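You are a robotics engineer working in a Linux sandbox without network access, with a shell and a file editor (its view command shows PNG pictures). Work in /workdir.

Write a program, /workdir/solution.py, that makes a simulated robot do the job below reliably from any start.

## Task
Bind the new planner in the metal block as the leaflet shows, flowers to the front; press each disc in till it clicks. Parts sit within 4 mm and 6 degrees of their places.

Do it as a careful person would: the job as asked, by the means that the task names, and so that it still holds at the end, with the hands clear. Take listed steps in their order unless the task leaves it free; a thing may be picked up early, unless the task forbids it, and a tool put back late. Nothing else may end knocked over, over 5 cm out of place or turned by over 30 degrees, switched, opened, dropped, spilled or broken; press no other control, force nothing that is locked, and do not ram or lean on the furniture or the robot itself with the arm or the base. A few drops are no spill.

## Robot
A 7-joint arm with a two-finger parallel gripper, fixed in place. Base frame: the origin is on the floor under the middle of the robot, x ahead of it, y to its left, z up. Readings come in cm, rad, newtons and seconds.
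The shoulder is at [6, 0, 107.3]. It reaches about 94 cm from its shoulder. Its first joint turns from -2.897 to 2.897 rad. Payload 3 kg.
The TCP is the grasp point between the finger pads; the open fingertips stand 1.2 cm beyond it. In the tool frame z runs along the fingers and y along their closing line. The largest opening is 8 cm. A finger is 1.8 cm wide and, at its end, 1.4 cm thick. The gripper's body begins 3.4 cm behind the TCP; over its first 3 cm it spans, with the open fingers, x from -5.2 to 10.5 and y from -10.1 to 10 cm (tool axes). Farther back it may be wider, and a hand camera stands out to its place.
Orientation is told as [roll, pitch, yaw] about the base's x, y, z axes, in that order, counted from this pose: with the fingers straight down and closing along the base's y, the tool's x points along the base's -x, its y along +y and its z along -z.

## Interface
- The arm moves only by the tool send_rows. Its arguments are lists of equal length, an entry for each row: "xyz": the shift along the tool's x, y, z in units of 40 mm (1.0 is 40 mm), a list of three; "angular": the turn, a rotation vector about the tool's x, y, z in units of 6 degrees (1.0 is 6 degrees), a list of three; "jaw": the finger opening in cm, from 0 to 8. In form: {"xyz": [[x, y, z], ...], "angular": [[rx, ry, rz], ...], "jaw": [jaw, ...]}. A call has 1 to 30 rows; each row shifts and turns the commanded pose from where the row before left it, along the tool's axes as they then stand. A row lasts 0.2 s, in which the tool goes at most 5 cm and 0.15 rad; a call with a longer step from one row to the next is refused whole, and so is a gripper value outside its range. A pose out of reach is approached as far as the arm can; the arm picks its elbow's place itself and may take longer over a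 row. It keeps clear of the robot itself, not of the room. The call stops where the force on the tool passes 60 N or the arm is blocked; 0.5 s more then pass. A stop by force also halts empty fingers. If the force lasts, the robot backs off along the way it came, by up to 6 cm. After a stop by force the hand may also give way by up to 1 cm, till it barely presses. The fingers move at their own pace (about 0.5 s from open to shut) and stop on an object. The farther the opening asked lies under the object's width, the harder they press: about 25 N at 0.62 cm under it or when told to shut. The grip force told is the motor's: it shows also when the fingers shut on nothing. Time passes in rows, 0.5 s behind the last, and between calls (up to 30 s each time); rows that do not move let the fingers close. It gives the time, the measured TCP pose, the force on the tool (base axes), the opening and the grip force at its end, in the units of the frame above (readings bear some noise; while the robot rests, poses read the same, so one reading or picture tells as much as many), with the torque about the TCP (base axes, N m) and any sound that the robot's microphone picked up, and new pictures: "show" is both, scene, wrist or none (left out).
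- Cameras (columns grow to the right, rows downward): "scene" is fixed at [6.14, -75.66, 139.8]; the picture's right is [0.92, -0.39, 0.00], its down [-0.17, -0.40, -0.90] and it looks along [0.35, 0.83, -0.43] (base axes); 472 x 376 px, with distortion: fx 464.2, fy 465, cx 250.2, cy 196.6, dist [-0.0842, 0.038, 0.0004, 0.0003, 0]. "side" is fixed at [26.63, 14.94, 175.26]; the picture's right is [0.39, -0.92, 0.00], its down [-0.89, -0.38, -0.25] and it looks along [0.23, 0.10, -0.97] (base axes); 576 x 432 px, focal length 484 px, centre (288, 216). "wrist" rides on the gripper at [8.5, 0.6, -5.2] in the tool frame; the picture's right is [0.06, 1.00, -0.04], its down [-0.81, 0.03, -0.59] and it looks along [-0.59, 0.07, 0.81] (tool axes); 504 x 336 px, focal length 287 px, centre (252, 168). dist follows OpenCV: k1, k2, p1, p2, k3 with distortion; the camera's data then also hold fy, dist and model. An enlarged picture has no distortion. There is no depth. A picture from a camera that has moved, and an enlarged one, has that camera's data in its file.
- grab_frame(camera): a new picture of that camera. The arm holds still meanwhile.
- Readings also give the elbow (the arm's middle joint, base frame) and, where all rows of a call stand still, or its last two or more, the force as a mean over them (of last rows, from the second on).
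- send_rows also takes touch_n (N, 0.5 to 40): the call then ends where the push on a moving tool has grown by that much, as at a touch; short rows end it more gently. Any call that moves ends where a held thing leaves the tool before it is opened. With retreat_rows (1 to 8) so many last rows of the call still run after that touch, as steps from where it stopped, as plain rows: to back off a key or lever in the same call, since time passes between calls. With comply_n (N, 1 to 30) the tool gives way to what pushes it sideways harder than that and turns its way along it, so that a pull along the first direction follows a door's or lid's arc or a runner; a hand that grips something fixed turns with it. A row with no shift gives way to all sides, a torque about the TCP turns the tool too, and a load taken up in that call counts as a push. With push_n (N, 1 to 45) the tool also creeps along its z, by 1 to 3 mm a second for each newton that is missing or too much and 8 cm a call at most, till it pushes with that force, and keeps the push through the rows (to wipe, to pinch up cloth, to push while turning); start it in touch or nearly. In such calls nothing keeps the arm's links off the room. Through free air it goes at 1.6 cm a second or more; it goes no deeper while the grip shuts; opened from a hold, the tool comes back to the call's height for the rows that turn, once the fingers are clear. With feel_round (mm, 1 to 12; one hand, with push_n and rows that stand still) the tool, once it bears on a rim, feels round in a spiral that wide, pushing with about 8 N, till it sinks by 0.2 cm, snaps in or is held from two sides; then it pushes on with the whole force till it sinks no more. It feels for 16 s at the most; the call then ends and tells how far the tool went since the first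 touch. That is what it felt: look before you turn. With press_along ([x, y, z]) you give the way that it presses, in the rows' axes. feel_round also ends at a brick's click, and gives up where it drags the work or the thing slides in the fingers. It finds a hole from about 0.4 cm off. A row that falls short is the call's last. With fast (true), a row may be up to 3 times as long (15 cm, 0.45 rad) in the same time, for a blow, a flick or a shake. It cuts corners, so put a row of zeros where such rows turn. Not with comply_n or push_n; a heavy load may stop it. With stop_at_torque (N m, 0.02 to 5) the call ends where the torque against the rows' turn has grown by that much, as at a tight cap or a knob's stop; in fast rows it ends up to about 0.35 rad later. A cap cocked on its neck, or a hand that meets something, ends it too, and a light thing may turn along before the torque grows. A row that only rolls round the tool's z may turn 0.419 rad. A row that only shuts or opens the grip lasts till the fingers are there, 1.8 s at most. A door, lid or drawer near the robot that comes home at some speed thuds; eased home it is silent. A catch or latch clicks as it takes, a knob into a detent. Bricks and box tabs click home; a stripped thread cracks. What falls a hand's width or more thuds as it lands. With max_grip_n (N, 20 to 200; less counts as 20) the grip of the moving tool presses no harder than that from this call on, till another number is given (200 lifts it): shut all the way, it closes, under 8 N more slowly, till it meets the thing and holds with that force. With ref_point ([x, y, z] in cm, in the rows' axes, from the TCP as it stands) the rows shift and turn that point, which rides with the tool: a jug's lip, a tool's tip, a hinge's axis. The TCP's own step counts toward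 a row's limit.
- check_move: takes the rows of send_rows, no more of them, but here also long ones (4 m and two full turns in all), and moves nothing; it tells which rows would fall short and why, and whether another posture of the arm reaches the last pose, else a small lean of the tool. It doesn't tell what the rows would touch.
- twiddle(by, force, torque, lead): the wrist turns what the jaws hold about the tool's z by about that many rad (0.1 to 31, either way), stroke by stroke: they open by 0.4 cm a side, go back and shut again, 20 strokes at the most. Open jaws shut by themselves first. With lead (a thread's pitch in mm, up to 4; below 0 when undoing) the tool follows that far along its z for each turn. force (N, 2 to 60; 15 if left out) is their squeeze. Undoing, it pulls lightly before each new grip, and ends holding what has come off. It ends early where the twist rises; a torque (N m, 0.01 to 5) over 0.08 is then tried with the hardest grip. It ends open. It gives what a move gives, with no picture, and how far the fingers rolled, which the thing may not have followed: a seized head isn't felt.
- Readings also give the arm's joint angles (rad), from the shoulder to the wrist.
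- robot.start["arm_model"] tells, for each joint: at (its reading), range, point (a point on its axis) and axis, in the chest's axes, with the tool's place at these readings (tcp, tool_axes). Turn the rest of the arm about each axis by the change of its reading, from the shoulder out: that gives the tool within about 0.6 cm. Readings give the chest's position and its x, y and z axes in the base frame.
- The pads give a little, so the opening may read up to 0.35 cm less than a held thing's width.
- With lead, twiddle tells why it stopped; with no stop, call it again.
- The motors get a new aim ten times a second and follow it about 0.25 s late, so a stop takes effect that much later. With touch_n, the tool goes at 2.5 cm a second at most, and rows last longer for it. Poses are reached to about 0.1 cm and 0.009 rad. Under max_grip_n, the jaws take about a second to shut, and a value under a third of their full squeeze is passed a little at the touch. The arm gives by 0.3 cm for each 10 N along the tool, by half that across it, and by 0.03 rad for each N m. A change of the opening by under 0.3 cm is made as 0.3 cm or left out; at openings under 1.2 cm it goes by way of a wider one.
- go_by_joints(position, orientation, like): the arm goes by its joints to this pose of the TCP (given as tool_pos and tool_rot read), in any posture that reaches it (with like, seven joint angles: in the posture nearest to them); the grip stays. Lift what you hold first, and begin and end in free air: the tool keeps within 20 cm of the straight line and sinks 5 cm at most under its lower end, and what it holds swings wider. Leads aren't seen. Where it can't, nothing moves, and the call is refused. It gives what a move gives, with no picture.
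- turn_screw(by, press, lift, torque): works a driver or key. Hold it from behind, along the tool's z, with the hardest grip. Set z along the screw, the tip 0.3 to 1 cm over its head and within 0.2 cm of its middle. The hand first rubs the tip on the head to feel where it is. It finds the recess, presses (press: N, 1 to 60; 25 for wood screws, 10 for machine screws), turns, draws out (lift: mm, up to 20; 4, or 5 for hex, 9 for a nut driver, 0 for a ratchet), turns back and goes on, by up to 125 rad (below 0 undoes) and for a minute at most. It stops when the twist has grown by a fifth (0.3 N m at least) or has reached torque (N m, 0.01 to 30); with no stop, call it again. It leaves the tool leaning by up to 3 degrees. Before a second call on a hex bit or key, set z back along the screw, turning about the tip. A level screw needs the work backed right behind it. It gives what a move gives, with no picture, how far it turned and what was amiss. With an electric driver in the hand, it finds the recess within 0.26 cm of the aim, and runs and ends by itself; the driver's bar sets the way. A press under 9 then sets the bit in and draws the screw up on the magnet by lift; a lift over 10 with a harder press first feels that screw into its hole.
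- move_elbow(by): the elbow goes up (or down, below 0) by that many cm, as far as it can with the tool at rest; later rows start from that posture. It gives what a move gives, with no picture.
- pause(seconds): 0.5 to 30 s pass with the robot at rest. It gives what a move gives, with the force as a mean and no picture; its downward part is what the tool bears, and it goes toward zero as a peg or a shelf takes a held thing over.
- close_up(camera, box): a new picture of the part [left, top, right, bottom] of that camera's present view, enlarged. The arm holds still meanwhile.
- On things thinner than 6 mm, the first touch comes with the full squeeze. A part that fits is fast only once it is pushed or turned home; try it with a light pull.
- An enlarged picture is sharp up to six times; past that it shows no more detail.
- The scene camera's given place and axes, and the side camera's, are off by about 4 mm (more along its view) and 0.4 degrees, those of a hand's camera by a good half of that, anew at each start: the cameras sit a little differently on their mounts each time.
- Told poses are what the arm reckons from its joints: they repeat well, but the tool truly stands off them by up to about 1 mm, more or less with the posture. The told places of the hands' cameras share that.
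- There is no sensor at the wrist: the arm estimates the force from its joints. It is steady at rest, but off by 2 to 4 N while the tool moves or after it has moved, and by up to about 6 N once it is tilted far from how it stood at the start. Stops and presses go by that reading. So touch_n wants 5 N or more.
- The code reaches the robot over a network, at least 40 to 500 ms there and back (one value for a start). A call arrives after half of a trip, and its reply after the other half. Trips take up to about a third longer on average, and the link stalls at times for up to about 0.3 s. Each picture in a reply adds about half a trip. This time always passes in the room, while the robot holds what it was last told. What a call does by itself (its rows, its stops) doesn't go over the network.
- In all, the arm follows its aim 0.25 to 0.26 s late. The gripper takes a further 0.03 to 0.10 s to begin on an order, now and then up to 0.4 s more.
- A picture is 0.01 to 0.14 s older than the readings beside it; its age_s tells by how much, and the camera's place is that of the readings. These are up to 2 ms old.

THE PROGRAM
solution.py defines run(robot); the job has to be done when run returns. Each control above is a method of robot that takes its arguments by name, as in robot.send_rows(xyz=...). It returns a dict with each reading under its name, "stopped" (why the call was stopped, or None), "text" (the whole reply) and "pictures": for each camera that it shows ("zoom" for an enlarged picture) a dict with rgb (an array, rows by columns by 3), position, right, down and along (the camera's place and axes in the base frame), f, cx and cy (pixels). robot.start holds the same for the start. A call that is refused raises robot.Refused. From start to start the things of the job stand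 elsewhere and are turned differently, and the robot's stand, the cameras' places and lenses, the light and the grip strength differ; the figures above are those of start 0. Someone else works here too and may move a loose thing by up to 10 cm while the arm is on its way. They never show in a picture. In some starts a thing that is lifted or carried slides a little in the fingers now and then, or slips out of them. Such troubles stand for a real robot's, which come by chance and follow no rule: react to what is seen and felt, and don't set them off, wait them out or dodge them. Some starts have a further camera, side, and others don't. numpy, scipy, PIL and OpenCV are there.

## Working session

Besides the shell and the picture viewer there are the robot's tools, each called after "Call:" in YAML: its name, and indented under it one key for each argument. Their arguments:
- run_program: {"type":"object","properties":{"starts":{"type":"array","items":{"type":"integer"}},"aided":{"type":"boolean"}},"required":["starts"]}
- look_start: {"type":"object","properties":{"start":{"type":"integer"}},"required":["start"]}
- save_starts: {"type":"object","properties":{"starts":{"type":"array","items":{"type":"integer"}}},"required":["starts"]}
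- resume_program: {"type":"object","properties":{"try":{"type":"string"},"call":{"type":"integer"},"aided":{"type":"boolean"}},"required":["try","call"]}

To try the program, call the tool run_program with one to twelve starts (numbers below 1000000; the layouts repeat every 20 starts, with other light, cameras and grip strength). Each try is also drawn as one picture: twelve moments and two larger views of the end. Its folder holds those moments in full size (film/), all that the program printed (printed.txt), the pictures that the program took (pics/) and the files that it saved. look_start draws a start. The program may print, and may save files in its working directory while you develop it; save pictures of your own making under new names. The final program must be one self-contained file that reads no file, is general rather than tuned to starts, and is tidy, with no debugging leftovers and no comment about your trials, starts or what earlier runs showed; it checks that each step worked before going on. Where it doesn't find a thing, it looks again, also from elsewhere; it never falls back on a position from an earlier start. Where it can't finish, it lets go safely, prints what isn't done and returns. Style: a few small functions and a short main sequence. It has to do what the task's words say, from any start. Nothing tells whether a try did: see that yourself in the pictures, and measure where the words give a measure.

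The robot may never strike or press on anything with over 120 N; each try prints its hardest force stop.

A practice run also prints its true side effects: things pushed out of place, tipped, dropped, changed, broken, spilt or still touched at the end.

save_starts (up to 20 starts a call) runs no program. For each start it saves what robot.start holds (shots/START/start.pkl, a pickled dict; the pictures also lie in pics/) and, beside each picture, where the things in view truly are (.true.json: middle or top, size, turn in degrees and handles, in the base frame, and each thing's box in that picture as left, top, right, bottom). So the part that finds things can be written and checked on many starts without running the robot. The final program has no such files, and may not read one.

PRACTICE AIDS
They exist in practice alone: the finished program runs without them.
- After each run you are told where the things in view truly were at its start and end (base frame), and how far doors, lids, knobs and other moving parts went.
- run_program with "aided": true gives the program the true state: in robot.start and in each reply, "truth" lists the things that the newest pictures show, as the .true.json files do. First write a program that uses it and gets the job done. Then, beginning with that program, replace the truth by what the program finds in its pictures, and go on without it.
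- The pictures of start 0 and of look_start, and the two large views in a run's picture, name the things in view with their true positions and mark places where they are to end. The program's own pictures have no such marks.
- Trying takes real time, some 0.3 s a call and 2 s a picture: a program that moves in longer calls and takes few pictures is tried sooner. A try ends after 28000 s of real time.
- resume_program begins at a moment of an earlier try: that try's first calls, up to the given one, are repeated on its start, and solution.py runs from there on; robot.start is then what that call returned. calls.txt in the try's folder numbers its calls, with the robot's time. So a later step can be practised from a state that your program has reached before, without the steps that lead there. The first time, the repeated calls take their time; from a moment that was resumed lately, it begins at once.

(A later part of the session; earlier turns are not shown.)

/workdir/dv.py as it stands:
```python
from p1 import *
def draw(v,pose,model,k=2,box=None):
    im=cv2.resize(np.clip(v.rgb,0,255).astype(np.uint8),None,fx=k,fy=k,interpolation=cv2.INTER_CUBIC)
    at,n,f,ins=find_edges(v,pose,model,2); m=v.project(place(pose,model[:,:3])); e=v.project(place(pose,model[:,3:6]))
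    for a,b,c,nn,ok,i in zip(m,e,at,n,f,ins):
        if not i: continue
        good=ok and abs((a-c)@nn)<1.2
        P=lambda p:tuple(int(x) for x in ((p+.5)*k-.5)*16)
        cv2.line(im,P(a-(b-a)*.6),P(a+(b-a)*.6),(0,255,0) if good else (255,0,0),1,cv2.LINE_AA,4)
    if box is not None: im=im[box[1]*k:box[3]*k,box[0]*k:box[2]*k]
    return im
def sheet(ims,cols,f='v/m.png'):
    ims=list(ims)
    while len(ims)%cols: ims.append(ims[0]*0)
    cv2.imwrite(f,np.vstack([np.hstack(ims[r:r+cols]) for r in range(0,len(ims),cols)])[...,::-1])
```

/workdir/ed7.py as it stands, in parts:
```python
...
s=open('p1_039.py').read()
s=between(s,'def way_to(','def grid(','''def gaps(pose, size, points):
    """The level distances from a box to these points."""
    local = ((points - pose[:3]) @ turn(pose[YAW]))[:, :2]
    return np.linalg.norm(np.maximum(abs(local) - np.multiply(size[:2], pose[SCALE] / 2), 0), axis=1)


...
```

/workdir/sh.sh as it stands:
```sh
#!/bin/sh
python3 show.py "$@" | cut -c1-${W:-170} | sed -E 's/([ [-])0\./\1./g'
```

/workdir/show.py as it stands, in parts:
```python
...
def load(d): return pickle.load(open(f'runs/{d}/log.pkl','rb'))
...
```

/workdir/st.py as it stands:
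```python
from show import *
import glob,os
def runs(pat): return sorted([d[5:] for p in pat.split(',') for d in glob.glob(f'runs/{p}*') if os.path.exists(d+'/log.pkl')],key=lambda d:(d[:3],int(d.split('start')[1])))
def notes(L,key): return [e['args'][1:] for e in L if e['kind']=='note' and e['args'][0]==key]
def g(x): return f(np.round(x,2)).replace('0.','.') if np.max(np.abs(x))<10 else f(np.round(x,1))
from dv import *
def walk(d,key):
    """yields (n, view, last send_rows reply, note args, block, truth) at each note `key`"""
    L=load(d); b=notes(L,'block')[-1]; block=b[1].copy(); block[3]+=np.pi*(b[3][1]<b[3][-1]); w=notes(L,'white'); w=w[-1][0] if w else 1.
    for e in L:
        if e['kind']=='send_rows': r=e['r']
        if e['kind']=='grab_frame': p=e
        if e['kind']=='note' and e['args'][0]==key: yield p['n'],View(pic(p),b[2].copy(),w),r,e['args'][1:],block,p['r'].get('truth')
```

Call:
run_program:
  starts: [343,330,323,157,336,259,338,325,130,210,278,341]
  aided: true

```text
start 343: the program ran to its end; ended at 405 s after 198 calls; force stops 0; side effects: none; picture: runs/054_start343/film.png
truly, at the start (base frame, cm): binding block middle [30.1, 75.0, 76.0], turned 173.0 degrees; front cover middle [-0.9, 67.6, 80.2], turned 0.0 degrees; pink section middle [-0.9, 71.6, 79.9], turned 0.0 degrees; yellow section middle [-0.8, 75.5, 79.9], turned 0.0 degrees; blue section middle [-1.0, 59.9, 79.9], turned 180.0 degrees; back cover middle [-0.9, 63.7, 80.2], turned 0.0 degrees; binding disc middle [35.4, 52.8, 76.2], turned 176.0 degrees; binding disc middle [41.4, 52.4, 76.2], turned 176.0 degrees; binding disc middle [38.4, 52.6, 76.2], turned 176.0 degrees; binding disc middle [50.4, 51.8, 76.2], turned 176.0 degrees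; binding disc middle [47.4, 52.0, 76.2], turned -2.0 degrees; binding disc middle [44.4, 52.2, 76.2], turned -4.0 degrees; binding disc middle [53.4, 51.6, 76.2], turned -4.0 degrees; disc rack middle [44.4, 52.2, 74.5], turned -4.0 degrees
truly, at the end (base frame, cm): binding block middle [33.7, 79.8, 76.0], turned 174.0 degrees; front cover middle [-0.9, 67.5, 80.2], turned 0.0 degrees; pink section middle [-0.9, 71.5, 79.9], turned 0.0 degrees; yellow section middle [-0.8, 75.4, 79.9], turned 0.0 degrees; blue section middle [-1.0, 59.9, 79.9], turned 180.0 degrees; back cover middle [-0.1, 63.7, 81.6], turned 0.0 degrees; binding disc middle [35.4, 52.8, 76.2], turned 176.0 degrees; binding disc middle [41.4, 52.4, 76.2], turned 176.0 degrees; binding disc middle [38.4, 52.6, 76.2], turned 176.0 degrees; binding disc middle [50.4, 51.8, 76.2], turned 176.0 degrees; binding disc middle [47.4, 52.0, 76.2], turned -2.0 degrees; binding disc middle [44.4, 52.2, 76.2], turned -4.0 degrees; binding disc middle [53.4, 51.6, 76.2], turned -4.0 degrees; leaflet middle [33.5, 99.8, 87.8], turned 5.0 degrees; disc rack middle [44.4, 52.2, 74.5], turned -4.0 degrees; page rack middle [-0.9, 67.7, 75.3], turned 0.0 degrees
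The back cover: it did not enter its slot.
The back cover: the fingers met something.
The back cover: it was not where it had been seen.
The back cover: the fingers met something.
Stopped: the back cover is not in its slot. Not done: back cover, blue section, yellow section, pink section, front cover, gold disc, gold disc, gold disc, gold disc, red disc, red disc, red disc.

start 330: the program ran to its end; ended at 691 s after 450 calls; force stops 0; side effects: none; picture: runs/054_start330/film.png
truly, at the start (base frame, cm): binding block middle [50.9, 48.6, 77.0], turned 7.0 degrees; front cover middle [36.7, 68.9, 81.5], turned -59.0 degrees; pink section middle [44.0, 73.3, 81.1], turned 121.0 degrees; yellow section middle [40.4, 71.1, 81.1], turned -59.0 degrees; blue section middle [29.6, 64.7, 81.1], turned -59.0 degrees; back cover middle [33.2, 66.9, 81.5], turned -59.0 degrees; binding disc middle [69.2, 45.4, 77.2], turned -69.0 degrees; binding disc middle [73.8, 33.3, 77.2], turned -69.0 degrees; binding disc middle [70.3, 42.3, 77.2], turned -69.0 degrees; binding disc middle [75.0, 30.2, 77.2], turned -69.0 degrees; binding disc middle [71.5, 39.3, 77.2], turned -69.0 degrees; binding disc middle [76.1, 27.2, 77.2], turned -70.0 degrees; binding disc middle [72.7, 36.3, 77.2], turned -69.0 degrees; disc rack middle [72.8, 36.3, 75.3], turned -69.0 degrees
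truly, at the end (base frame, cm): binding block middle [51.0, 48.6, 77.0], turned 7.0 degrees; front cover middle [51.1, 47.0, 81.5], turned 7.0 degrees; pink section middle [51.0, 47.8, 81.9], turned 7.0 degrees; yellow section middle [51.0, 48.6, 81.9], turned -173.0 degrees; blue section middle [50.8, 49.5, 81.9], turned -173.0 degrees; back cover middle [50.7, 50.3, 81.5], turned -173.0 degrees; binding disc middle [58.9, 49.5, 88.9], turned 7.0 degrees; binding disc middle [56.2, 49.2, 88.9], turned 7.0 degrees; binding disc middle [53.6, 48.9, 88.9], turned 7.0 degrees; binding disc middle [51.0, 48.6, 88.9], turned 7.0 degrees; binding disc middle [48.3, 48.3, 88.9], turned 7.0 degrees; binding disc middle [45.7, 47.9, 88.9], turned 7.0 degrees; binding disc middle [43.1, 47.6, 88.9], turned 7.0 degrees; page rack middle [36.6, 68.7, 76.2], turned -61.0 degrees; leaflet middle [72.4, 72.8, 86.9], turned -56.0 degrees

start 323: the program ran to its end; ended at 694 s after 434 calls; force stops 0; side effects: none; picture: runs/054_start323/film.png
truly, at the start (base frame, cm): binding block middle [30.0, 75.0, 76.0], turned 173.0 degrees; front cover middle [-0.9, 67.6, 80.2], turned 0.0 degrees; pink section middle [-0.9, 71.6, 79.9], turned 0.0 degrees; yellow section middle [-0.9, 75.5, 79.9], turned 0.0 degrees; blue section middle [-1.0, 59.9, 79.9], turned 180.0 degrees; back cover middle [-1.0, 63.7, 80.2], turned 0.0 degrees; binding disc middle [35.4, 52.8, 76.2], turned 176.0 degrees; binding disc middle [41.4, 52.4, 76.2], turned 176.0 degrees; binding disc middle [38.4, 52.6, 76.2], turned 176.0 degrees; binding disc middle [50.4, 51.8, 76.2], turned 176.0 degrees; binding disc middle [47.4, 52.0, 76.2], turned -2.0 degrees; binding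 disc middle [44.4, 52.2, 76.2], turned -4.0 degrees; binding disc middle [53.4, 51.6, 76.2], turned -4.0 degrees; page rack middle [-0.9, 67.7, 75.3], turned 0.0 degrees
truly, at the end (base frame, cm): binding block middle [30.0, 75.0, 76.0], turned 173.0 degrees; front cover middle [30.2, 76.6, 80.2], turned 173.0 degrees; pink section middle [30.1, 75.8, 80.6], turned -7.0 degrees; yellow section middle [30.0, 75.0, 80.6], turned -7.0 degrees; blue section middle [29.9, 74.2, 80.6], turned 173.0 degrees; back cover middle [29.8, 73.5, 80.2], turned -7.0 degrees; binding disc middle [22.6, 76.0, 87.1], turned 173.0 degrees; binding disc middle [25.1, 75.6, 87.1], turned 173.0 degrees; binding disc middle [27.5, 75.3, 87.1], turned 173.0 degrees; binding disc middle [34.9, 74.4, 87.1], turned 173.0 degrees; binding disc middle [32.4, 74.7, 87.1], turned -7.0 degrees; binding disc middle [30.0, 75.0, 87.1], turned -7.0 degrees; binding disc middle [37.3, 74.1, 87.1], turned -7.0 degrees; leaflet middle [33.4, 99.9, 87.8], turned 5.0 degrees; disc rack middle [44.2, 52.2, 74.5], turned -4.0 degrees; page rack middle [-0.9, 67.5, 75.3], turned 0.0 degrees

start 157: the program ran to its end; ended at 775 s after 486 calls; force stops 0; side effects: none; picture: runs/054_start157/film.png
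truly, at the start (base frame, cm): binding block middle [17.8, 56.1, 77.3], turned 38.0 degrees; front cover middle [2.2, 69.1, 81.7], turned -18.0 degrees; pink section middle [1.0, 65.3, 81.3], turned 162.0 degrees; yellow section middle [4.7, 76.9, 81.3], turned -18.0 degrees; blue section middle [5.9, 80.8, 81.3], turned -18.0 degrees; back cover middle [3.4, 72.9, 81.7], turned -18.0 degrees; binding disc middle [31.3, 47.1, 77.5], turned -34.0 degrees; binding disc middle [39.2, 41.8, 77.5], turned -34.0 degrees; binding disc middle [33.9, 45.3, 77.5], turned -34.0 degrees; binding disc middle [44.4, 38.3, 77.5], turned -34.0 degrees; binding disc middle [36.5, 43.6, 77.5], turned -35.0 degrees; binding disc middle [47.0, 36.6, 77.5], turned -34.0 degrees; binding disc middle [41.8, 40.1, 77.5], turned -34.0 degrees; disc rack middle [39.2, 42.0, 75.7], turned -34.0 degrees
truly, at the end (base frame, cm): binding block middle [17.8, 56.0, 77.3], turned 38.0 degrees; front cover middle [18.9, 54.7, 81.7], turned 38.0 degrees; pink section middle [18.4, 55.3, 82.0], turned 38.0 degrees; yellow section middle [17.9, 56.0, 82.0], turned -142.0 degrees; blue section middle [17.3, 56.6, 82.0], turned -142.0 degrees; back cover middle [16.8, 57.3, 81.7], turned -142.0 degrees; binding disc middle [23.9, 60.8, 88.9], turned 38.0 degrees; binding disc middle [21.9, 59.2, 88.9], turned 38.0 degrees; binding disc middle [19.9, 57.6, 88.9], turned 39.0 degrees; binding disc middle [17.9, 56.0, 88.9], turned 39.0 degrees; binding disc middle [15.8, 54.4, 88.9], turned 38.0 degrees; binding disc middle [13.8, 52.8, 88.9], turned 39.0 degrees; binding disc middle [11.8, 51.2, 88.9], turned 39.0 degrees; page rack middle [3.3, 72.2, 76.5], turned -17.0 degrees; leaflet middle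 [35.8, 87.1, 87.4], turned -27.0 degrees

start 336: the program ran to its end; ended at 728 s after 457 calls; force stops 0; side effects: none; picture: runs/054_start336/film.png
truly, at the start (base frame, cm): binding block middle [33.9, 42.4, 76.5], turned 90.0 degrees; front cover middle [8.3, 62.7, 80.6], turned -56.0 degrees; pink section middle [14.7, 67.2, 80.3], turned 124.0 degrees; yellow section middle [11.6, 65.0, 80.3], turned -56.0 degrees; blue section middle [2.0, 58.4, 80.3], turned -56.0 degrees; back cover middle [5.1, 60.5, 80.6], turned -56.0 degrees; binding disc middle [54.1, 27.0, 76.7], turned -42.0 degrees; binding disc middle [56.4, 25.0, 76.7], turned -42.0 degrees; binding disc middle [47.5, 33.0, 76.7], turned 140.0 degrees; binding disc middle [45.3, 35.0, 76.7], turned -42.0 degrees; binding disc middle [58.6, 23.0, 76.7], turned -42.0 degrees; binding disc middle [49.7, 31.0, 76.7], turned -42.0 degrees; binding disc middle [51.9, 29.0, 76.7], turned 138.0 degrees; page rack middle [8.4, 62.8, 75.7], turned -56.0 degrees; leaflet middle [50.2, 62.3, 87.3], turned -55.0 degrees
truly, at the end (base frame, cm): binding block middle [33.9, 42.4, 76.5], turned 90.0 degrees; front cover middle [35.4, 42.4, 80.6], turned 90.0 degrees; pink section middle [34.7, 42.4, 81.0], turned 90.0 degrees; yellow section middle [33.8, 42.4, 81.0], turned -90.0 degrees; blue section middle [33.1, 42.4, 81.0], turned -90.0 degrees; back cover middle [32.4, 42.4, 80.6], turned -90.0 degrees; binding disc middle [33.8, 39.9, 87.5], turned 90.0 degrees; binding disc middle [33.8, 37.5, 87.5], turned 90.0 degrees; binding disc middle [33.8, 49.7, 87.5], turned -90.0 degrees; binding disc middle [33.8, 47.3, 87.5], turned 90.0 degrees; binding disc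 middle [33.8, 35.0, 87.5], turned 90.0 degrees; binding disc middle [33.8, 42.4, 87.5], turned 90.0 degrees; binding disc middle [33.8, 44.8, 87.5], turned -90.0 degrees; leaflet middle [50.2, 62.3, 87.3], turned -55.0 degrees; page rack middle [7.9, 62.6, 75.7], turned -55.0 degrees; disc rack middle [51.9, 29.0, 74.9], turned -42.0 degrees

start 259: the program ran to its end; ended at 2387 s after 1488 calls; force stops 0; side effects: bind disc0 on the floor; bind disc4 on the floor; picture: runs/054_start259/film.png
truly, at the start (base frame, cm): binding block middle [24.2, 49.9, 75.8], turned 114.0 degrees; front cover middle [8.3, 71.5, 80.0], turned -55.0 degrees; pink section middle [14.9, 76.1, 79.7], turned 125.0 degrees; yellow section middle [1.9, 67.1, 79.7], turned 125.0 degrees; blue section middle [11.6, 73.8, 79.7], turned 125.0 degrees; back cover middle [5.1, 69.2, 80.0], turned -55.0 degrees; binding disc middle [49.8, 37.1, 76.0], turned -64.0 degrees; binding disc middle [44.4, 48.1, 76.0], turned -64.0 degrees; binding disc middle [51.1, 34.3, 76.0], turned -64.0 degrees; binding disc middle [52.5, 31.6, 76.0], turned 116.0 degrees; binding disc middle [47.1, 42.6, 76.0], turned 116.0 degrees; binding disc middle [45.8, 45.3, 76.0], turned -64.0 degrees; binding disc middle [48.4, 39.8, 76.0], turned 116.0 degrees; disc rack middle [48.4, 39.8, 74.2], turned -64.0 degrees
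truly, at the end (base frame, cm): binding block middle [24.2, 50.1, 75.8], turned 110.0 degrees; front cover middle [25.7, 50.6, 80.0], turned 110.0 degrees; pink section middle [24.9, 50.4, 80.4], turned 110.0 degrees; yellow section middle [24.2, 50.1, 80.4], turned 110.0 degrees; blue section middle [23.4, 49.8, 80.4], turned 110.0 degrees; back cover middle [22.8, 49.6, 80.0], turned -70.0 degrees; binding disc middle [-204.5, -36.8, -0.5], turned -21.0 degrees; binding disc middle [43.7, 48.9, 76.0], turned -61.0 degrees; binding disc middle [21.8, 57.3, 87.0], turned -71.0 degrees; binding disc middle [52.4, 32.7, 76.0], turned 119.0 degrees; binding disc middle [-26.4, 13.6, -0.5], turned -54.0 degrees; binding disc middle [45.2, 46.3, 76.0], turned -61.0 degrees; binding disc middle [26.9, 43.1, 87.0], turned -70.0 degrees; page rack middle [8.4, 71.6, 75.0], turned -55.0 degrees
A gold disc: it did not click in.
A gold disc: it fell out of its notch.
A gold disc: it did not click in.
A gold disc: it fell out of its notch.
A gold disc: it fell out of its notch.
A gold disc: it fell out of its notch.
A gold disc: the fingers missed it.
A gold disc: it did not enter the holder.
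A gold disc: the fingers missed it.
Stopped: the missing disc was not found. Not done: gold disc, gold disc, red disc, red disc, red disc.

start 338: the program ran to its end; ended at 796 s after 515 calls; force stops 0; side effects: none; picture: runs/054_start338/film.png
truly, at the start (base frame, cm): binding block middle [35.7, 44.1, 77.4], turned 46.0 degrees; front cover middle [23.9, 74.0, 81.9], turned -51.0 degrees; pink section middle [27.3, 76.7, 81.5], turned -51.0 degrees; yellow section middle [17.5, 68.8, 81.5], turned 129.0 degrees; blue section middle [30.5, 79.4, 81.5], turned -51.0 degrees; back cover middle [20.7, 71.3, 81.9], turned -51.0 degrees; binding disc middle [48.5, 25.0, 77.6], turned -55.0 degrees; binding disc middle [56.1, 14.4, 77.6], turned -55.0 degrees; binding disc middle [50.4, 22.4, 77.6], turned -55.0 degrees; binding disc middle [58.0, 11.8, 77.6], turned -55.0 degrees; binding disc middle [52.3, 19.7, 77.6], turned -55.0 degrees; binding disc middle [59.9, 9.1, 77.6], turned -55.0 degrees; binding disc middle [54.2, 17.1, 77.6], turned -55.0 degrees
truly, at the end (base frame, cm): binding block middle [35.7, 44.1, 77.4], turned 46.0 degrees; front cover middle [36.9, 43.0, 81.9], turned 46.0 degrees; pink section middle [36.4, 43.5, 82.3], turned -134.0 degrees; yellow section middle [35.7, 44.1, 82.3], turned 46.0 degrees; blue section middle [35.1, 44.7, 82.3], turned -134.0 degrees; back cover middle [34.6, 45.2, 81.9], turned -134.0 degrees; binding disc middle [41.3, 49.9, 89.4], turned 47.0 degrees; binding disc middle [39.4, 48.0, 89.4], turned 47.0 degrees; binding disc middle [37.6, 46.0, 89.4], turned 47.0 degrees; binding disc middle [35.7, 44.1, 89.4], turned 47.0 degrees; binding disc middle [33.9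, 42.2, 89.4], turned 47.0 degrees; binding disc middle [32.0, 40.3, 89.4], turned 47.0 degrees; binding disc middle [30.2, 38.3, 89.4], turned 47.0 degrees; page rack middle [23.4, 73.8, 76.5], turned -49.0 degrees
A gold disc: it slipped from the fingers.

start 325: the program ran to its end; ended at 760 s after 459 calls; force stops 0; side effects: none; picture: runs/054_start325/film.png
truly, at the start (base frame, cm): binding block middle [33.1, 43.6, 75.6], turned 44.0 degrees; front cover middle [6.4, 63.6, 80.1], turned -60.0 degrees; pink section middle [17.2, 69.9, 79.8], turned 120.0 degrees; yellow section middle [2.7, 61.4, 79.8], turned 120.0 degrees; blue section middle [13.5, 67.8, 79.8], turned 120.0 degrees; back cover middle [10.0, 65.7, 80.1], turned -60.0 degrees; binding disc middle [42.8, 29.8, 75.8], turned -34.0 degrees; binding disc middle [53.6, 22.6, 75.8], turned -34.0 degrees; binding disc middle [45.5, 28.0, 75.8], turned -34.0 degrees; binding disc middle [56.3, 20.8, 75.8], turned -34.0 degrees; binding disc middle [48.2, 26.2, 75.8], turned -34.0 degrees; binding disc middle [59.0, 19.0, 75.8], turned -34.0 degrees; binding disc middle [50.9, 24.4, 75.8], turned -34.0 degrees; disc rack middle [50.8, 24.3, 74.0], turned -34.0 degrees; page rack middle [9.9, 65.6, 74.8], turned -60.0 degrees
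truly, at the end (base frame, cm): binding block middle [33.1, 43.6, 75.6], turned 44.0 degrees; front cover middle [34.4, 42.5, 80.1], turned 44.0 degrees; pink section middle [33.8, 43.0, 80.5], turned 44.0 degrees; yellow section middle [33.1, 43.7, 80.5], turned 44.0 degrees; blue section middle [32.5, 44.3, 80.5], turned 44.0 degrees; back cover middle [32.0, 44.9, 80.1], turned -136.0 degrees; binding disc middle [38.8, 49.2, 87.6], turned 44.0 degrees; binding disc middle [36.9, 47.4, 87.6], turned 45.0 degrees; binding disc middle [35.0, 45.5, 87.6], turned 44.0 degrees; binding disc middle [33.1, 43.7, 87.6], turned 44.0 degrees; binding disc middle [31.2, 41.8, 87.6], turned 45.0 degrees; binding disc middle [29.3, 40.0, 87.6], turned 45.0 degrees; binding disc middle [27.4, 38.1, 87.6], turned 44.0 degrees; page rack middle [10.1, 65.7, 74.8], turned -60.0 degrees; leaflet middle [46.3, 78.0, 87.3], turned -44.0 degrees

start 130: the program ran to its end; ended at 727 s after 450 calls; force stops 0; side effects: none; picture: runs/054_start130/film.png
truly, at the start (base frame, cm): binding block middle [50.9, 48.6, 77.0], turned 7.0 degrees; front cover middle [36.7, 69.0, 81.5], turned -59.0 degrees; pink section middle [44.0, 73.3, 81.1], turned 121.0 degrees; yellow section middle [40.4, 71.1, 81.1], turned -59.0 degrees; blue section middle [29.6, 64.8, 81.1], turned -59.0 degrees; back cover middle [33.2, 66.9, 81.5], turned -59.0 degrees; binding disc middle [69.2, 45.4, 77.2], turned -69.0 degrees; binding disc middle [73.8, 33.3, 77.2], turned -69.0 degrees; binding disc middle [70.3, 42.4, 77.2], turned -69.0 degrees; binding disc middle [75.0, 30.3, 77.2], turned -69.0 degrees; binding disc middle [71.5, 39.3, 77.2], turned -69.0 degrees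; binding disc middle [76.1, 27.2, 77.2], turned -70.0 degrees; binding disc middle [72.6, 36.3, 77.2], turned -69.0 degrees; page rack middle [36.8, 69.0, 76.2], turned -59.0 degrees
truly, at the end (base frame, cm): binding block middle [50.9, 48.7, 77.0], turned 7.0 degrees; front cover middle [51.1, 47.0, 81.5], turned 7.0 degrees; pink section middle [51.0, 47.8, 81.9], turned 7.0 degrees; yellow section middle [50.9, 48.6, 81.9], turned -173.0 degrees; blue section middle [50.8, 49.5, 81.9], turned -173.0 degrees; back cover middle [50.7, 50.4, 81.5], turned -173.0 degrees; binding disc middle [58.8, 49.6, 88.9], turned 7.0 degrees; binding disc middle [56.2, 49.3, 88.9], turned 7.0 degrees; binding disc middle [53.5, 48.9, 88.9], turned 7.0 degrees; binding disc middle [50.9, 48.6, 88.9], turned 7.0 degrees; binding disc middle [48.3, 48.3, 88.9], turned 7.0 degrees; binding disc middle [45.6, 48.0, 88.9], turned 7.0 degrees; binding disc middle [43.0, 47.7, 88.9], turned 7.0 degrees; page rack middle [36.9, 69.1, 76.2], turned -61.0 degrees; leaflet middle [72.4, 72.9, 86.9], turned -56.0 degrees

start 210: the program ran to its end; ended at 751 s after 452 calls; force stops 0; side effects: none; picture: runs/054_start210/film.png
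truly, at the start (base frame, cm): binding block middle [50.9, 48.6, 77.0], turned 7.0 degrees; front cover middle [36.7, 68.9, 81.5], turned -59.0 degrees; pink section middle [44.0, 73.3, 81.1], turned 121.0 degrees; yellow section middle [40.4, 71.1, 81.1], turned -59.0 degrees; blue section middle [29.6, 64.7, 81.1], turned -59.0 degrees; back cover middle [33.2, 66.9, 81.5], turned -59.0 degrees; binding disc middle [69.2, 45.4, 77.2], turned -69.0 degrees; binding disc middle [73.8, 33.3, 77.2], turned -69.0 degrees; binding disc middle [70.3, 42.3, 77.2], turned -69.0 degrees; binding disc middle [75.0, 30.2, 77.2], turned -69.0 degrees; binding disc middle [71.5, 39.3, 77.2], turned -69.0 degrees; binding disc middle [76.1, 27.2, 77.2], turned -70.0 degrees; binding disc middle [72.7, 36.3, 77.2], turned -69.0 degrees
truly, at the end (base frame, cm): binding block middle [50.9, 48.6, 77.0], turned 7.0 degrees; front cover middle [51.2, 46.9, 81.5], turned 7.0 degrees; pink section middle [51.1, 47.7, 81.9], turned 7.0 degrees; yellow section middle [51.0, 48.6, 81.9], turned -173.0 degrees; blue section middle [50.8, 49.5, 81.9], turned -173.0 degrees; back cover middle [50.7, 50.2, 81.5], turned -173.0 degrees; binding disc middle [58.9, 49.5, 88.9], turned 7.0 degrees; binding disc middle [56.2, 49.2, 88.9], turned 7.0 degrees; binding disc middle [53.6, 48.9, 88.9], turned 7.0 degrees; binding disc middle [51.0, 48.6, 88.9], turned 7.0 degrees; binding disc middle [48.3, 48.2, 88.9], turned 7.0 degrees; binding disc middle [45.7, 47.9, 88.9], turned 7.0 degrees; binding disc middle [43.1, 47.6, 88.9], turned 7.0 degrees; page rack middle [36.3, 68.7, 76.2], turned -60.0 degrees; leaflet middle [72.4, 72.8, 86.9], turned -56.0 degrees

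start 278: the program ran to its end; ended at 726 s after 451 calls; force stops 0; side effects: none; picture: runs/054_start278/film.png
truly, at the start (base frame, cm): binding block middle [35.8, 44.1, 77.4], turned 46.0 degrees; front cover middle [24.0, 74.0, 81.9], turned -51.0 degrees; pink section middle [27.3, 76.7, 81.5], turned -51.0 degrees; yellow section middle [17.5, 68.7, 81.5], turned 129.0 degrees; blue section middle [30.5, 79.4, 81.5], turned -51.0 degrees; back cover middle [20.7, 71.3, 81.9], turned -51.0 degrees; binding disc middle [48.5, 25.0, 77.6], turned -55.0 degrees; binding disc middle [56.1, 14.4, 77.6], turned -55.0 degrees; binding disc middle [50.4, 22.4, 77.6], turned -55.0 degrees; binding disc middle [58.0, 11.8, 77.6], turned -55.0 degrees; binding disc middle [52.3, 19.7, 77.6], turned -55.0 degrees; binding disc middle [59.9, 9.1, 77.6], turned -55.0 degrees; binding disc middle [54.2, 17.1, 77.6], turned -55.0 degrees; disc rack middle [54.1, 17.0, 75.7], turned -55.0 degrees
truly, at the end (base frame, cm): binding block middle [35.8, 44.1, 77.4], turned 46.0 degrees; front cover middle [37.0, 42.9, 81.9], turned 46.0 degrees; pink section middle [36.4, 43.5, 82.3], turned -134.0 degrees; yellow section middle [35.8, 44.1, 82.3], turned 46.0 degrees; blue section middle [35.1, 44.7, 82.3], turned -134.0 degrees; back cover middle [34.5, 45.2, 81.9], turned -134.0 degrees; binding disc middle [41.3, 49.8, 89.4], turned 47.0 degrees; binding disc middle [39.5, 47.9, 89.4], turned 46.0 degrees; binding disc middle [37.6, 46.0, 89.4], turned 47.0 degrees; binding disc middle [35.8, 44.1, 89.4], turned 46.0 degrees; binding disc middle [33.9, 42.1, 89.4], turned 47.0 degrees; binding disc middle [32.1, 40.2, 89.4], turned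 47.0 degrees; binding disc middle [30.3, 38.3, 89.4], turned 47.0 degrees; page rack middle [23.5, 73.9, 76.5], turned -49.0 degrees

start 341: the program ran to its end; ended at 672 s after 439 calls; force stops 0; side effects: none; picture: runs/054_start341/film.png
truly, at the start (base frame, cm): binding block middle [55.2, 35.2, 75.7], turned 113.0 degrees; front cover middle [30.8, 53.2, 79.8], turned -59.0 degrees; pink section middle [40.8, 59.2, 79.5], turned 121.0 degrees; yellow section middle [37.5, 57.2, 79.5], turned 121.0 degrees; blue section middle [27.7, 51.3, 79.5], turned 121.0 degrees; back cover middle [34.1, 55.2, 79.8], turned -59.0 degrees; binding disc middle [55.5, 1.4, 75.9], turned 104.0 degrees; binding disc middle [53.7, 7.1, 75.9], turned -75.0 degrees; binding disc middle [51.3, 15.7, 75.9], turned -75.0 degrees; binding disc middle [54.7, 4.3, 75.9], turned -73.0 degrees; binding disc middle [50.5, 18.5, 75.9], turned 106.0 degrees; binding disc middle [52.2, 12.8, 75.9], turned -75.0 degrees; binding disc middle [52.9, 10.0, 75.9], turned -75.0 degrees; disc rack middle [53.0, 10.0, 74.2], turned -75.0 degrees
truly, at the end (base frame, cm): binding block middle [55.2, 35.2, 75.7], turned 113.0 degrees; front cover middle [56.7, 35.9, 79.8], turned 113.0 degrees; pink section middle [55.9, 35.5, 80.1], turned 113.0 degrees; yellow section middle [55.2, 35.2, 80.1], turned 113.0 degrees; blue section middle [54.5, 34.9, 80.1], turned 113.0 degrees; back cover middle [53.8, 34.6, 79.8], turned -67.0 degrees; binding disc middle [58.2, 28.6, 86.6], turned 114.0 degrees; binding disc middle [55.3, 35.3, 86.6], turned -67.0 degrees; binding disc middle [54.3, 37.5, 86.6], turned -67.0 degrees; binding disc middle [57.2, 30.8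, 86.6], turned -66.0 degrees; binding disc middle [52.4, 42.0, 86.6], turned 114.0 degrees; binding disc middle [53.4, 39.7, 86.6], turned -66.0 degrees; binding disc middle [56.2, 33.0, 86.6], turned -66.0 degrees; leaflet middle [72.0, 56.6, 87.5], turned -55.0 degrees; disc rack middle [53.0, 10.0, 74.2], turned -74.0 degrees
```

```bash
cd /workdir; python3 t58.py 054 | cut -c1-330; python3 ev.py 054 | cut -c1-250
```

```text
054_start130 felt-.03 err.05
054_start157 felt2.68 err2.86
 236: STOP@253  the held thing left the tool; the commanded pose is  y.16 b-.04 <snap> L30
 350: STOP@367  the held thing left the tool; the commanded pose is  y.08/-.08 b-.12 L28 y.14/-.08 b-.10 <snap> L42
 418: STOP@436  the held thing left the tool; the commanded pose is  y.08/-.08 b-.04 L28 y.08/-.05 b-.07 <snap> L42
 453: STOP@470  the held thing left the tool; the commanded pose is  y.12/-.10 b-.07 <snap> L28
054_start210 felt-.05 err.06
054_start259 felt.03 err.11
 258: y-.09/.09 b.06 L29 y-.31/.09 b.07 L28 L27 <snap> L45 <pop> L28 <snap> L43
 433: y-.04/.08 b.06 L30 y-.04/.17 b.06 L32 L28 L40 L30 L43 L29 L40 L27 L40 <pop> L32 L46 L50 L53 L51 L50 L52 L52 L52 L31 L45 L49 <pop> L49 L48 L49 L49 <snap> L48 L51 L27 L43 L48 L49 L46 L48 L45 <pop> <snap> L48 <pop> <snap> L46 L28 L45 L30 <pop> L44 L31 L45 <pop> L25 L45 L49 L46 L51 L49 L51 L48 L50 L28 L44 L50 L48 L51 <snap> L4
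054_start278 felt-.03 err-.01
054_start323 felt.02 err-.12
054_start325 felt-.01 err.00
054_start330 felt.09 err.05
054_start336 felt-.01 err.02
 200: STOP@219  the held thing left the tool; the commanded pose is  y-.09 b.07 L24 y-.09 b.09 <snap> L41
 274: STOP@291  the held thing left the tool; the commanded pose is  y-.00/.11 b.04 <snap> L28
 305: STOP@324  the held thing left the tool; the commanded pose is  y-.11/.10 b.15 L27 y-.01/.00 b.12 <snap> L41
 341: STOP@361  the held thing left the tool; the commanded pose is  y.01/.10 b.15 L26 y-.09/.00 b.14 <snap> L40
 379: STOP@396  the held thing left the tool; the commanded pose is  y.00/.00 b.29 L27 y.00/.00 b.27 <snap> L42
 414: STOP@437  the held thing left the tool; the commanded pose is  y.09/.10 b.18 L28 y-.01/.10 b.16 <snap> L41
054_start338 felt-.02 err.02
 342: STOP@360  the held thing left the tool; the commanded pose is  y-.08/.02 b.01 <snap> L27
054_start341 felt.02 err-.03
054_start343 felt-1.00 err-1.36
054_start210  go-slide@255(t+11)[-.1 -.3]
054_start259  pop@314 pop@532 MOVE@539 bindin[0.4 0.2] pop@583 pop@631 pop@633 MOVE@650 bindin[0.5 0.2] MOVE@665 bindin[-0.3 -0.2] pop@669 pop@687 MOVE@748 bindin[-0.3 -0.1] pop@780 pop@789 MOVE@799 bindin[0.4 0.1] thud, thud@800 MOVE@813 bindin[-0.3
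054_start278  go-slide@307(t+8)[.1 -.4] re-slide@402(t+8)[.2 -.6] re-slide@441(t+9)[.1 -.4]
054_start336  MOVE@51 page r[-0.3 -0.2]
054_start338  goLEFT@360(t+2.2 z+3)
054_start343  MOVE@34 bindin[3. 4.2] MOVE@35 bindin[0.6 1.] ba-slide@55(t+12)[-. .]t9 ba-slide@61(t+35)[-.2 .]t35 ba-slide@65(t+45)[.3 .]t5 ba-slide@86(t+84)[-.3 .]t6 ba-slide@91(t+94)[-.4 .1]t13
```

```bash
cd /workdir && ./sh.sh 054_start343 0 130 | cut -c1-190
```

```text
0 guess block 0 0 None
8 guess block 52 1.221 [30.047 74.336 79. 2.985 . 1.]
31 block 1. [30.177 74.887 78.142 3.013 . .972] [-.091 -.232 .209 -.005 .003 .001] {-1:0.627 1:0.994}
35 felt -1.002 78.142
36 block 1. [30.177 74.887 78.142 3.013 . .972] [-.093 -.237 .207 -.005 .003 .002] {-1:0.627 1:0.994}
36 white [.969 .971 1.062]
36 PAGE back cover
36 guess back cover 0 .946 [-.332 63.52 73.281 . . .972]
38 page front cover .676 .816 [-.778 67.552 85.92 -.007 . .972]
38 page None .615 .605 [-.79 71.059 85.905 -.008 . .972]
38 page back cover .574 .842 [-.829 63.64 85.93 -.014 . .972]
38 page None .56 .684 [-.804 59.629 85.907 -.008 . .972]
38 page None .479 .632 [-.944 74.342 85.915 -.007 . .972]
38 page pink section .747 .789 [-.749 71.663 85.249 -.007 . .972]
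38 page blue section .723 .921 [-.853 59.919 85.247 -.009 . .972]
38 page yellow section .617 .816 [-.708 75.468 85.217 -.009 . .972]
38 page None .513 .711 [1.709 68.039 85.27 -.007 . .972]
46 edge .895 .763 [-.776 63.535 85.986 -.01 . .972]
47 settled [-.001 -.012 -.034] .003
54 check block .3 [-.025 .23 .] .01
58 refind 1. [33.873 80.005 78.142 3.023 . .972]
62 refind 1. [33.857 80.033 78.142 3.024 . .972]
66 settled [-.026 -.012 .051] .006
66 over
68 settled [.025 .013 .015] -.003
69   > 156.2 [33.49, 77.56, 87.9] [-.098, .021, 3.025] F [2.0, 3.6, 1.7] w .27 ["stopped in row 13: the force on the tool changed by as much as was asked; the commande
69 sunk 1.662 2.192
72 settled [-.011 -.035 .03] -.002
72 over
76 settled [-.031 -.041 .018] -.002
77 sunk 1.702 2.192
83 settled [.028 .039 -.007] .002
83 over
84 settled [.027 -.029 -.043] .002
85   > 184.3 [33.15, 77.45, 88.78] [-.091, .024, 3.026] F [-2.0, -1.8, 3.7] w .27 ["stopped in row 10: the force on the tool changed by as much as was asked; the comma
85 sunk .782 2.192
87 settled [-.029 -.004 -.019] -.002
87 over
90 settled [.059 .013 -.074] -.003
91 sunk 1.702 2.192
95 settled [-.018 -.013 .022] -.006
95 over
99 settled [-.052 -.051 .032] .
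100 sunk 1.682 2.192
104 settled [.015 -.019 .019] .002
104 over
107 settled [.014 .015 -.029] -.001
108   > 226.6 [33.48, 77.68, 87.93] [-.098, .024, 3.032] F [-.4, 2.1, 1.6] w .27 ["stopped in row 14: the force on the tool changed by as much as was asked; the comma
108 sunk 1.632 2.192
112 settled [-.023 -.002 -.06] .003
112 over
113   > 235.0 [33.39, 77.37, 90.78] [-.086, .014, 3.027] F [-1.5, -.7, -.5] w .27 ["stopped in row 9: the force on the tool changed by as much as was asked; the comm
113 sunk -1.218 2.192
114 settled [.01 .034 -.005] -.002
114 over
116 settled [-.002 -.023 .071] .004
117   > 244.1 [33.32, 77.72, 87.92] [-.105, .026, 3.032] F [-1.2, -1.4, 2.0] w .27 ["stopped in row 13: the force on the tool changed by as much as was asked; the comm
117 sunk 1.642 2.192
120 settled [-.025 -.009 .001] -.007
120 over
121 settled [-.013 .006 -.002] .005
122 sunk 1.812 2.192
125 settled [.05 -.02 -.03] .007
125 over
128 settled [-.041 .027 -.029] -.002
129 sunk 1.662 2.192
```

```bash
cd /workdir && ./sh.sh 054_start343 30 36 full | cut -c1-260; echo; python3 - <<'E'
from st import *
for d in runs('054'):
    L=load(d); S=[]
    for e in L:
        if e['kind']=='send_rows': S.append(e)
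        if e['kind']=='note' and e['args'][0]=='felt':
            print(d[9:],[(s['n'],round(s['r']['tool_pos'][2]-1.2-e['args'][2],2),np.round(s['r']['contact_force']).astype(int).tolist(),round(s['r']['width'],1),(s['r']['stopped'] or '')[17:45]) for s in S[-3:]])
E
```

```text
30   > 56.4 [30.33, 77.61, 92.29] [.014, .064, -1.73] F [-.3, -.2, 2.2] w 8.0 []
31    grab_frame
31 block 1. [30.177 74.887 78.142 3.013 . .972] [-.091 -.232 .209 -.005 .003 .001] {-1:0.627 1:0.994}
32   > 59.5 [30.51, 77.61, 107.31] [.021, .178, -1.726] F [.3, -.2, 1.0] w .0 []
33   > 62.9 [29.79, 71.82, 107.25] [.007, .0, 3.011] F [-1.8, -.2, -.9] w .0 []
34   > 65.2 [29.75, 71.93, 81.29] [-.002, .002, 3.016] F [.6, -.4, -.8] w .0 []
35   > 70.3 [29.74, 71.74, 78.34] [-.002, .002, 3.016] F [1.0, .0, 1.3] w .0 []
35 felt -1.002 78.142
36   > 72.7 [29.87, 71.66, 107.31] [.003, -.009, 3.016] F [-1.2, -.7, -.4] w .0 []
36 block 1. [30.177 74.887 78.142 3.013 . .972] [-.093 -.237 .207 -.005 .003 .002] {-1:0.627 1:0.994}
36 white [.969 .971 1.062]
36 PAGE back cover
36 guess back cover 0 .946 [-.332 63.52 73.281 . . .972]

130 [(34, np.float64(26.47), [0, -2, 0], 0.0, ''), (35, np.float64(2.01), [-1, 0, 0], 0.0, ''), (36, np.float64(-0.03), [0, -1, -1], 0.0, ': the force on the tool chan')]
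157 [(33, np.float64(26.11), [0, 0, -2], 0.0, ''), (34, np.float64(2.92), [-1, 0, 16], 0.0, ''), (35, np.float64(2.68), [1, -1, 2], 0.0, ' the force on the tool chang')]
210 [(34, np.float64(26.4), [-1, 0, -1], 0.0, ''), (35, np.float64(2.05), [0, 1, 0], 0.0, ''), (36, np.float64(-0.05), [-2, 1, 0], 0.0, ': the force on the tool chan')]
259 [(34, np.float64(27.76), [-1, -1, 1], 0.0, ''), (35, np.float64(1.94), [0, 0, 0], 0.0, ''), (36, np.float64(0.03), [-1, 0, 1], 0.0, ': the force on the tool chan')]
278 [(34, np.float64(26.09), [0, 0, 1], 0.0, ''), (35, np.float64(2.01), [0, 0, 1], 0.0, ''), (36, np.float64(-0.03), [0, 0, 2], 0.0, ': the force on the tool chan')]
323 [(33, np.float64(27.76), [2, -1, 0], 0.0, ''), (34, np.float64(1.9), [1, -1, -1], 0.0, ''), (35, np.float64(0.02), [2, -1, -1], 0.0, ': the force on the tool chan')]
325 [(34, np.float64(27.81), [0, 0, -2], 0.0, ''), (35, np.float64(2.08), [-2, -1, -1], 0.0, ''), (36, np.float64(-0.01), [-1, -1, 0], 0.0, ': the force on the tool chan')]
330 [(33, np.float64(26.58), [0, -1, 0], 0.0, ''), (34, np.float64(1.99), [-1, 0, 1], 0.0, ''), (35, np.float64(0.09), [2, -2, 0], 0.0, ': the force on the tool chan')]
336 [(34, np.float64(27.12), [0, 1, 0], 0.0, ''), (35, np.float64(1.96), [0, 0, -1], 0.0, ''), (36, np.float64(-0.01), [0, 0, 0], 0.0, ': the force on the tool chan')]
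338 [(34, np.float64(26.04), [-1, 0, 1], 0.0, ''), (35, np.float64(2.11), [-1, 0, 1], 0.0, ''), (36, np.float64(-0.02), [0, 2, 1], 0.0, ': the force on the tool chan')]
341 [(33, np.float64(28.08), [2, -1, 0], 0.0, ''), (34, np.float64(1.98), [1, 0, -1], 0.0, ''), (35, np.float64(0.02), [0, 0, 1], 0.0, ': the force on the tool chan')]
343 [(33, np.float64(27.91), [-2, 0, -1], 0.0, ''), (34, np.float64(1.95), [1, 0, -1], 0.0, ''), (35, np.float64(-1.0), [1, 0, 1], 0.0, '')]
```

```bash
cd /workdir && ./sh.sh 054_start336 214 224 full | cut -c1-330; python3 t59.py 054_start259 | cut -c1-300 | head -24
```

```text
214   > 338.8 [58.51, 23.1, 84.85] [.002, .0, .836] F [-.9, -.1, .3] w 1.68 []
215    grab_frame
215 pre disc .969
216   > 342.1 [58.64, 23.18, 78.72] [.002, .002, .836] F [1.1, -.7, -.4] w 1.68 []
217   > 342.9 [58.57, 23.1, 78.75] [.002, .0, .836] F [1.1, -.5, -.4] w 1.68 []
217 settled [.026 .011 -.061] -.001
218   > 344.1 [58.57, 23.1, 78.75] [.002, .0, .836] F [1.1, -.5, -.4] w .74 []
219   > 345.4 [58.57, 23.1, 78.75] [.002, .0, .836] F [1.1, -.4, -.4] w .39 ['stopped in row 2: the held thing left the tool; the commanded pose is now the measured
220   > 346.4 [58.57, 23.1, 78.75] [.002, .0, .836] F [1.1, -.4, -.3] w .32 []
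221   > 347.7 [58.58, 23.07, 81.76] [.002, .002, .836] F [1.7, -.9, -.8] w .32 []
222   > 349.3 [58.49, 23.06, 103.14] [.002, .002, .836] F [.9, -.9, -1.1] w .32 []
223   > 353.5 [38.9, 41.9, 102.98] [.0, .009, 3.14] F [1.3, -.8, -.8] w .32 []
224    grab_frame
224 check block 1. [.023 -.008 .] -.001
054_start259
 205: y-.22 L31(w.37) y-.13 L33(w.37)
    rim@247(-3,) y.05 y-.04 w3.60 g29 F[-1  0  0] L35(w3.56) y.05 w3.60 g29 F[-1  0  0] <snap> L54(w3.56) y-.04 w3.60 g29 F[-1 -1  1] y.00
 258: y-.09/.09 L29(w.37) y-.31/.09 L28(w.37)
    rim@304(-1,) y.00/.09 y.00/.09 w3.53 g29 F[ 0  0 -2] L27(w3.50) y.04/.09 w3.53 g29 F[-1  0  0] <snap> L45(w3.50) y-.09/-.13 w3.50 g29 F[1 0 2] <pop> y-.35/.09
    rim@318(-1,) y-.35/.09 y.00/.32 w3.60 g29 F[ 0 -2  0] L28(w3.60) y.00/.32 w3.60 g29 F[ 2 -1 -1] <snap> L43(w3.60) y.00/.00 w3.60 g29 F[-1  2  3] y.09/.09
 329: y.05/.09 L29(w.37) y.05/.09 L28(w.37)
    rim@369(1,) y.36/.09 y.05/-.27 w3.63 g29 F[ 1  1 -1] L30(w3.63) y.05/-.22 w3.63 g30 F[0 0 1] L43(w3.63) y.05/-.13 w3.63 g28 F[ 1  0 -1] y-.62/-.04
    rim@383(-1,) y-.09/-.31 y.04/-.27 w3.63 g29 F[0 0 0] L29(w3.60) y.00/-.27 w3.60 g29 F[0 1 1] L45(w3.60) y.00/-.27 w3.60 g29 F[-1  1  2] y.00/-.31
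    rim@405(-3,) y.00/-.31 y.00/-.31 w3.63 g29 F[ 1  0 -1] L28(w3.60) y.09/-.29 w3.60 g29 F[ 2 -1  0] L44(w3.60) y.00/-.31 w3.60 g29 F[-2 -1  0] y.09/-.31
    rim@422(1,) y-.62/.05 y.05/.05 w3.25 g26 F[1 1 3] L29(w3.25) y.00/.05 w3.25 g24 F[0 0 1] <snap> L45(w3.25) y-.22/-.13 w3.25 g25 F[-2  0  2] y.00/.05
 433: y-.04/.08 L30(w.37) y-.04/.17 L32(w.37)
    rim@478(3,) y.54/.06 y.09/-.34 w3.53 g29 F[1 0 1] L28(w3.53) y.05/-.34 w3.53 g29 F[0 2 2] L40(w3.53) y.05/-.34 w3.53 g29 F[0 1 0] y.32/-.31
    rim@494(1,) y-.40/-.07 y.05/.27 w3.63 g29 F[1 0 0] L30(w3.63) y.00/.26 w3.63 g29 F[0 1 0] L43(w3.63) y.05/.30 w3.63 g28 F[0 1 0] y.05/.30
    rim@508(-1,) y.04/.30 y.04/.27 w3.66 g29 F[ 1 -2  0] L29(w3.66) y.04/.24 w3.66 g29 F[0 0 1] L40(w3.66) y.04/.27 w3.66 g29 F[0 0 0] y.04/.27
    rim@523(-3,) y.13/.24 y.00/.18 w3.75 g29 F[ 0 -1  0] L27(w3.75) y.00/.21 w3.75 g28 F[ 1 -1  1] L40(w3.72) y.00/.21 w3.75 g29 F[ 1 -1  0] <pop> y-.76/.27
    rim@537(3,) y.72/-.22 y.45/-.29 w3.56 g29 F[1 0 0] L32(w3.56) y.49/-.24 w3.56 g29 F[-1 -1  2] L46(w3.56) y.36/-.29 w3.56 g29 F[-2  0  0] L50(w3.56) y.49/-.15 w3.56 g29 F[1 1 2] L53(w3.56) y.27/.02 w3.56 g29 F[0 0 3] L51(w3.56) y.63/.07 w3.56 g29 F[-2  0  0] L50(w3.56) y.14/.02 w3.56 g28 F[1 0 1]
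    rim@572(1,) y-.49/.36 y.27/.74 w3.47 g29 F[ 1 -1  2] L31(w3.44) y.36/.78 w3.47 g29 F[ 1 -4  2] L45(w3.44) y.27/.72 w3.47 g29 F[-2 -1  3] L49(w3.44) <pop> y.45/.72 w3.44 g29 F[ 0  0 -1] L49(w3.44) y.05/.58 w3.44 g29 F[1 2 0] L48(w3.41) y.40/.58 w3.44 g29 F[2 0 2] L49(w3.41) y-.09/.38 w3.44 g29 F[
    rim@607(-1,) y.14/.47 y.27/.54 w3.72 g29 F[ 1 -1  0] L27(w3.72) y.27/.56 w3.72 g29 F[0 0 0] L43(w3.72) y.23/.56 w3.72 g29 F[0 0 2] L48(w3.72) y.36/.61 w3.72 g30 F[ 0  1 -2] L49(w3.72) y.14/.51 w3.72 g28 F[ 1  1 -1] L46(w3.72) y.49/.67 w3.72 g29 F[ 0 -2 -1] L48(w3.72) y.04/.45 w3.72 g28 F[-1  2 -
    rim@642(-3,) y.14/.43 y.14/.43 w2.39 g0 F[1 0 1]
    rim@648(3,) y.94/.02 y.68/.02 w3.35 g28 F[1 2 1] L28(w3.35) y.68/.02 w3.35 g27 F[1 1 0] L45(w3.35) y.59/.00 w3.35 g28 F[0 0 2] y.59/.02
    rim@663(1,) y-.18/.41 y.27/.43 w3.60 g29 F[0 0 1] L30(w3.60) y.27/.43 w3.60 g29 F[-3  1 -1] <pop> L44(w3.38) y.19/.03 w3.41 g29 F[-1  0  1] y.40/.18
    rim@678(-1,) y.23/.27 y.23/.27 w3.56 g29 F[ 0  0 -1] L31(w3.56) y.14/.29 w3.56 g29 F[-1  0  1] L45(w3.56) y.23/.27 w3.56 g29 F[-1  2  1] <pop> y.72/.27
    rim@692(3,) y.27/.49 y.18/.63 w3.66 g29 F[ 0 -1  0] L25(w3.66) y.18/.56 w3.66 g29 F[0 0 0] L45(w3.66) y.18/.52 w3.66 g29 F[1 0 1] L49(w3.66) y.40/.58 w3.66 g29 F[0 0 0] L46(w3.66) y.05/.49 w3.66 g29 F[0 1 1] L51(w3.66) y.59/.58 w3.66 g29 F[-1  0  0] L49(w3.66) y-.18/.58 w3.66 g29 F[ 1 -1  0] L51
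```

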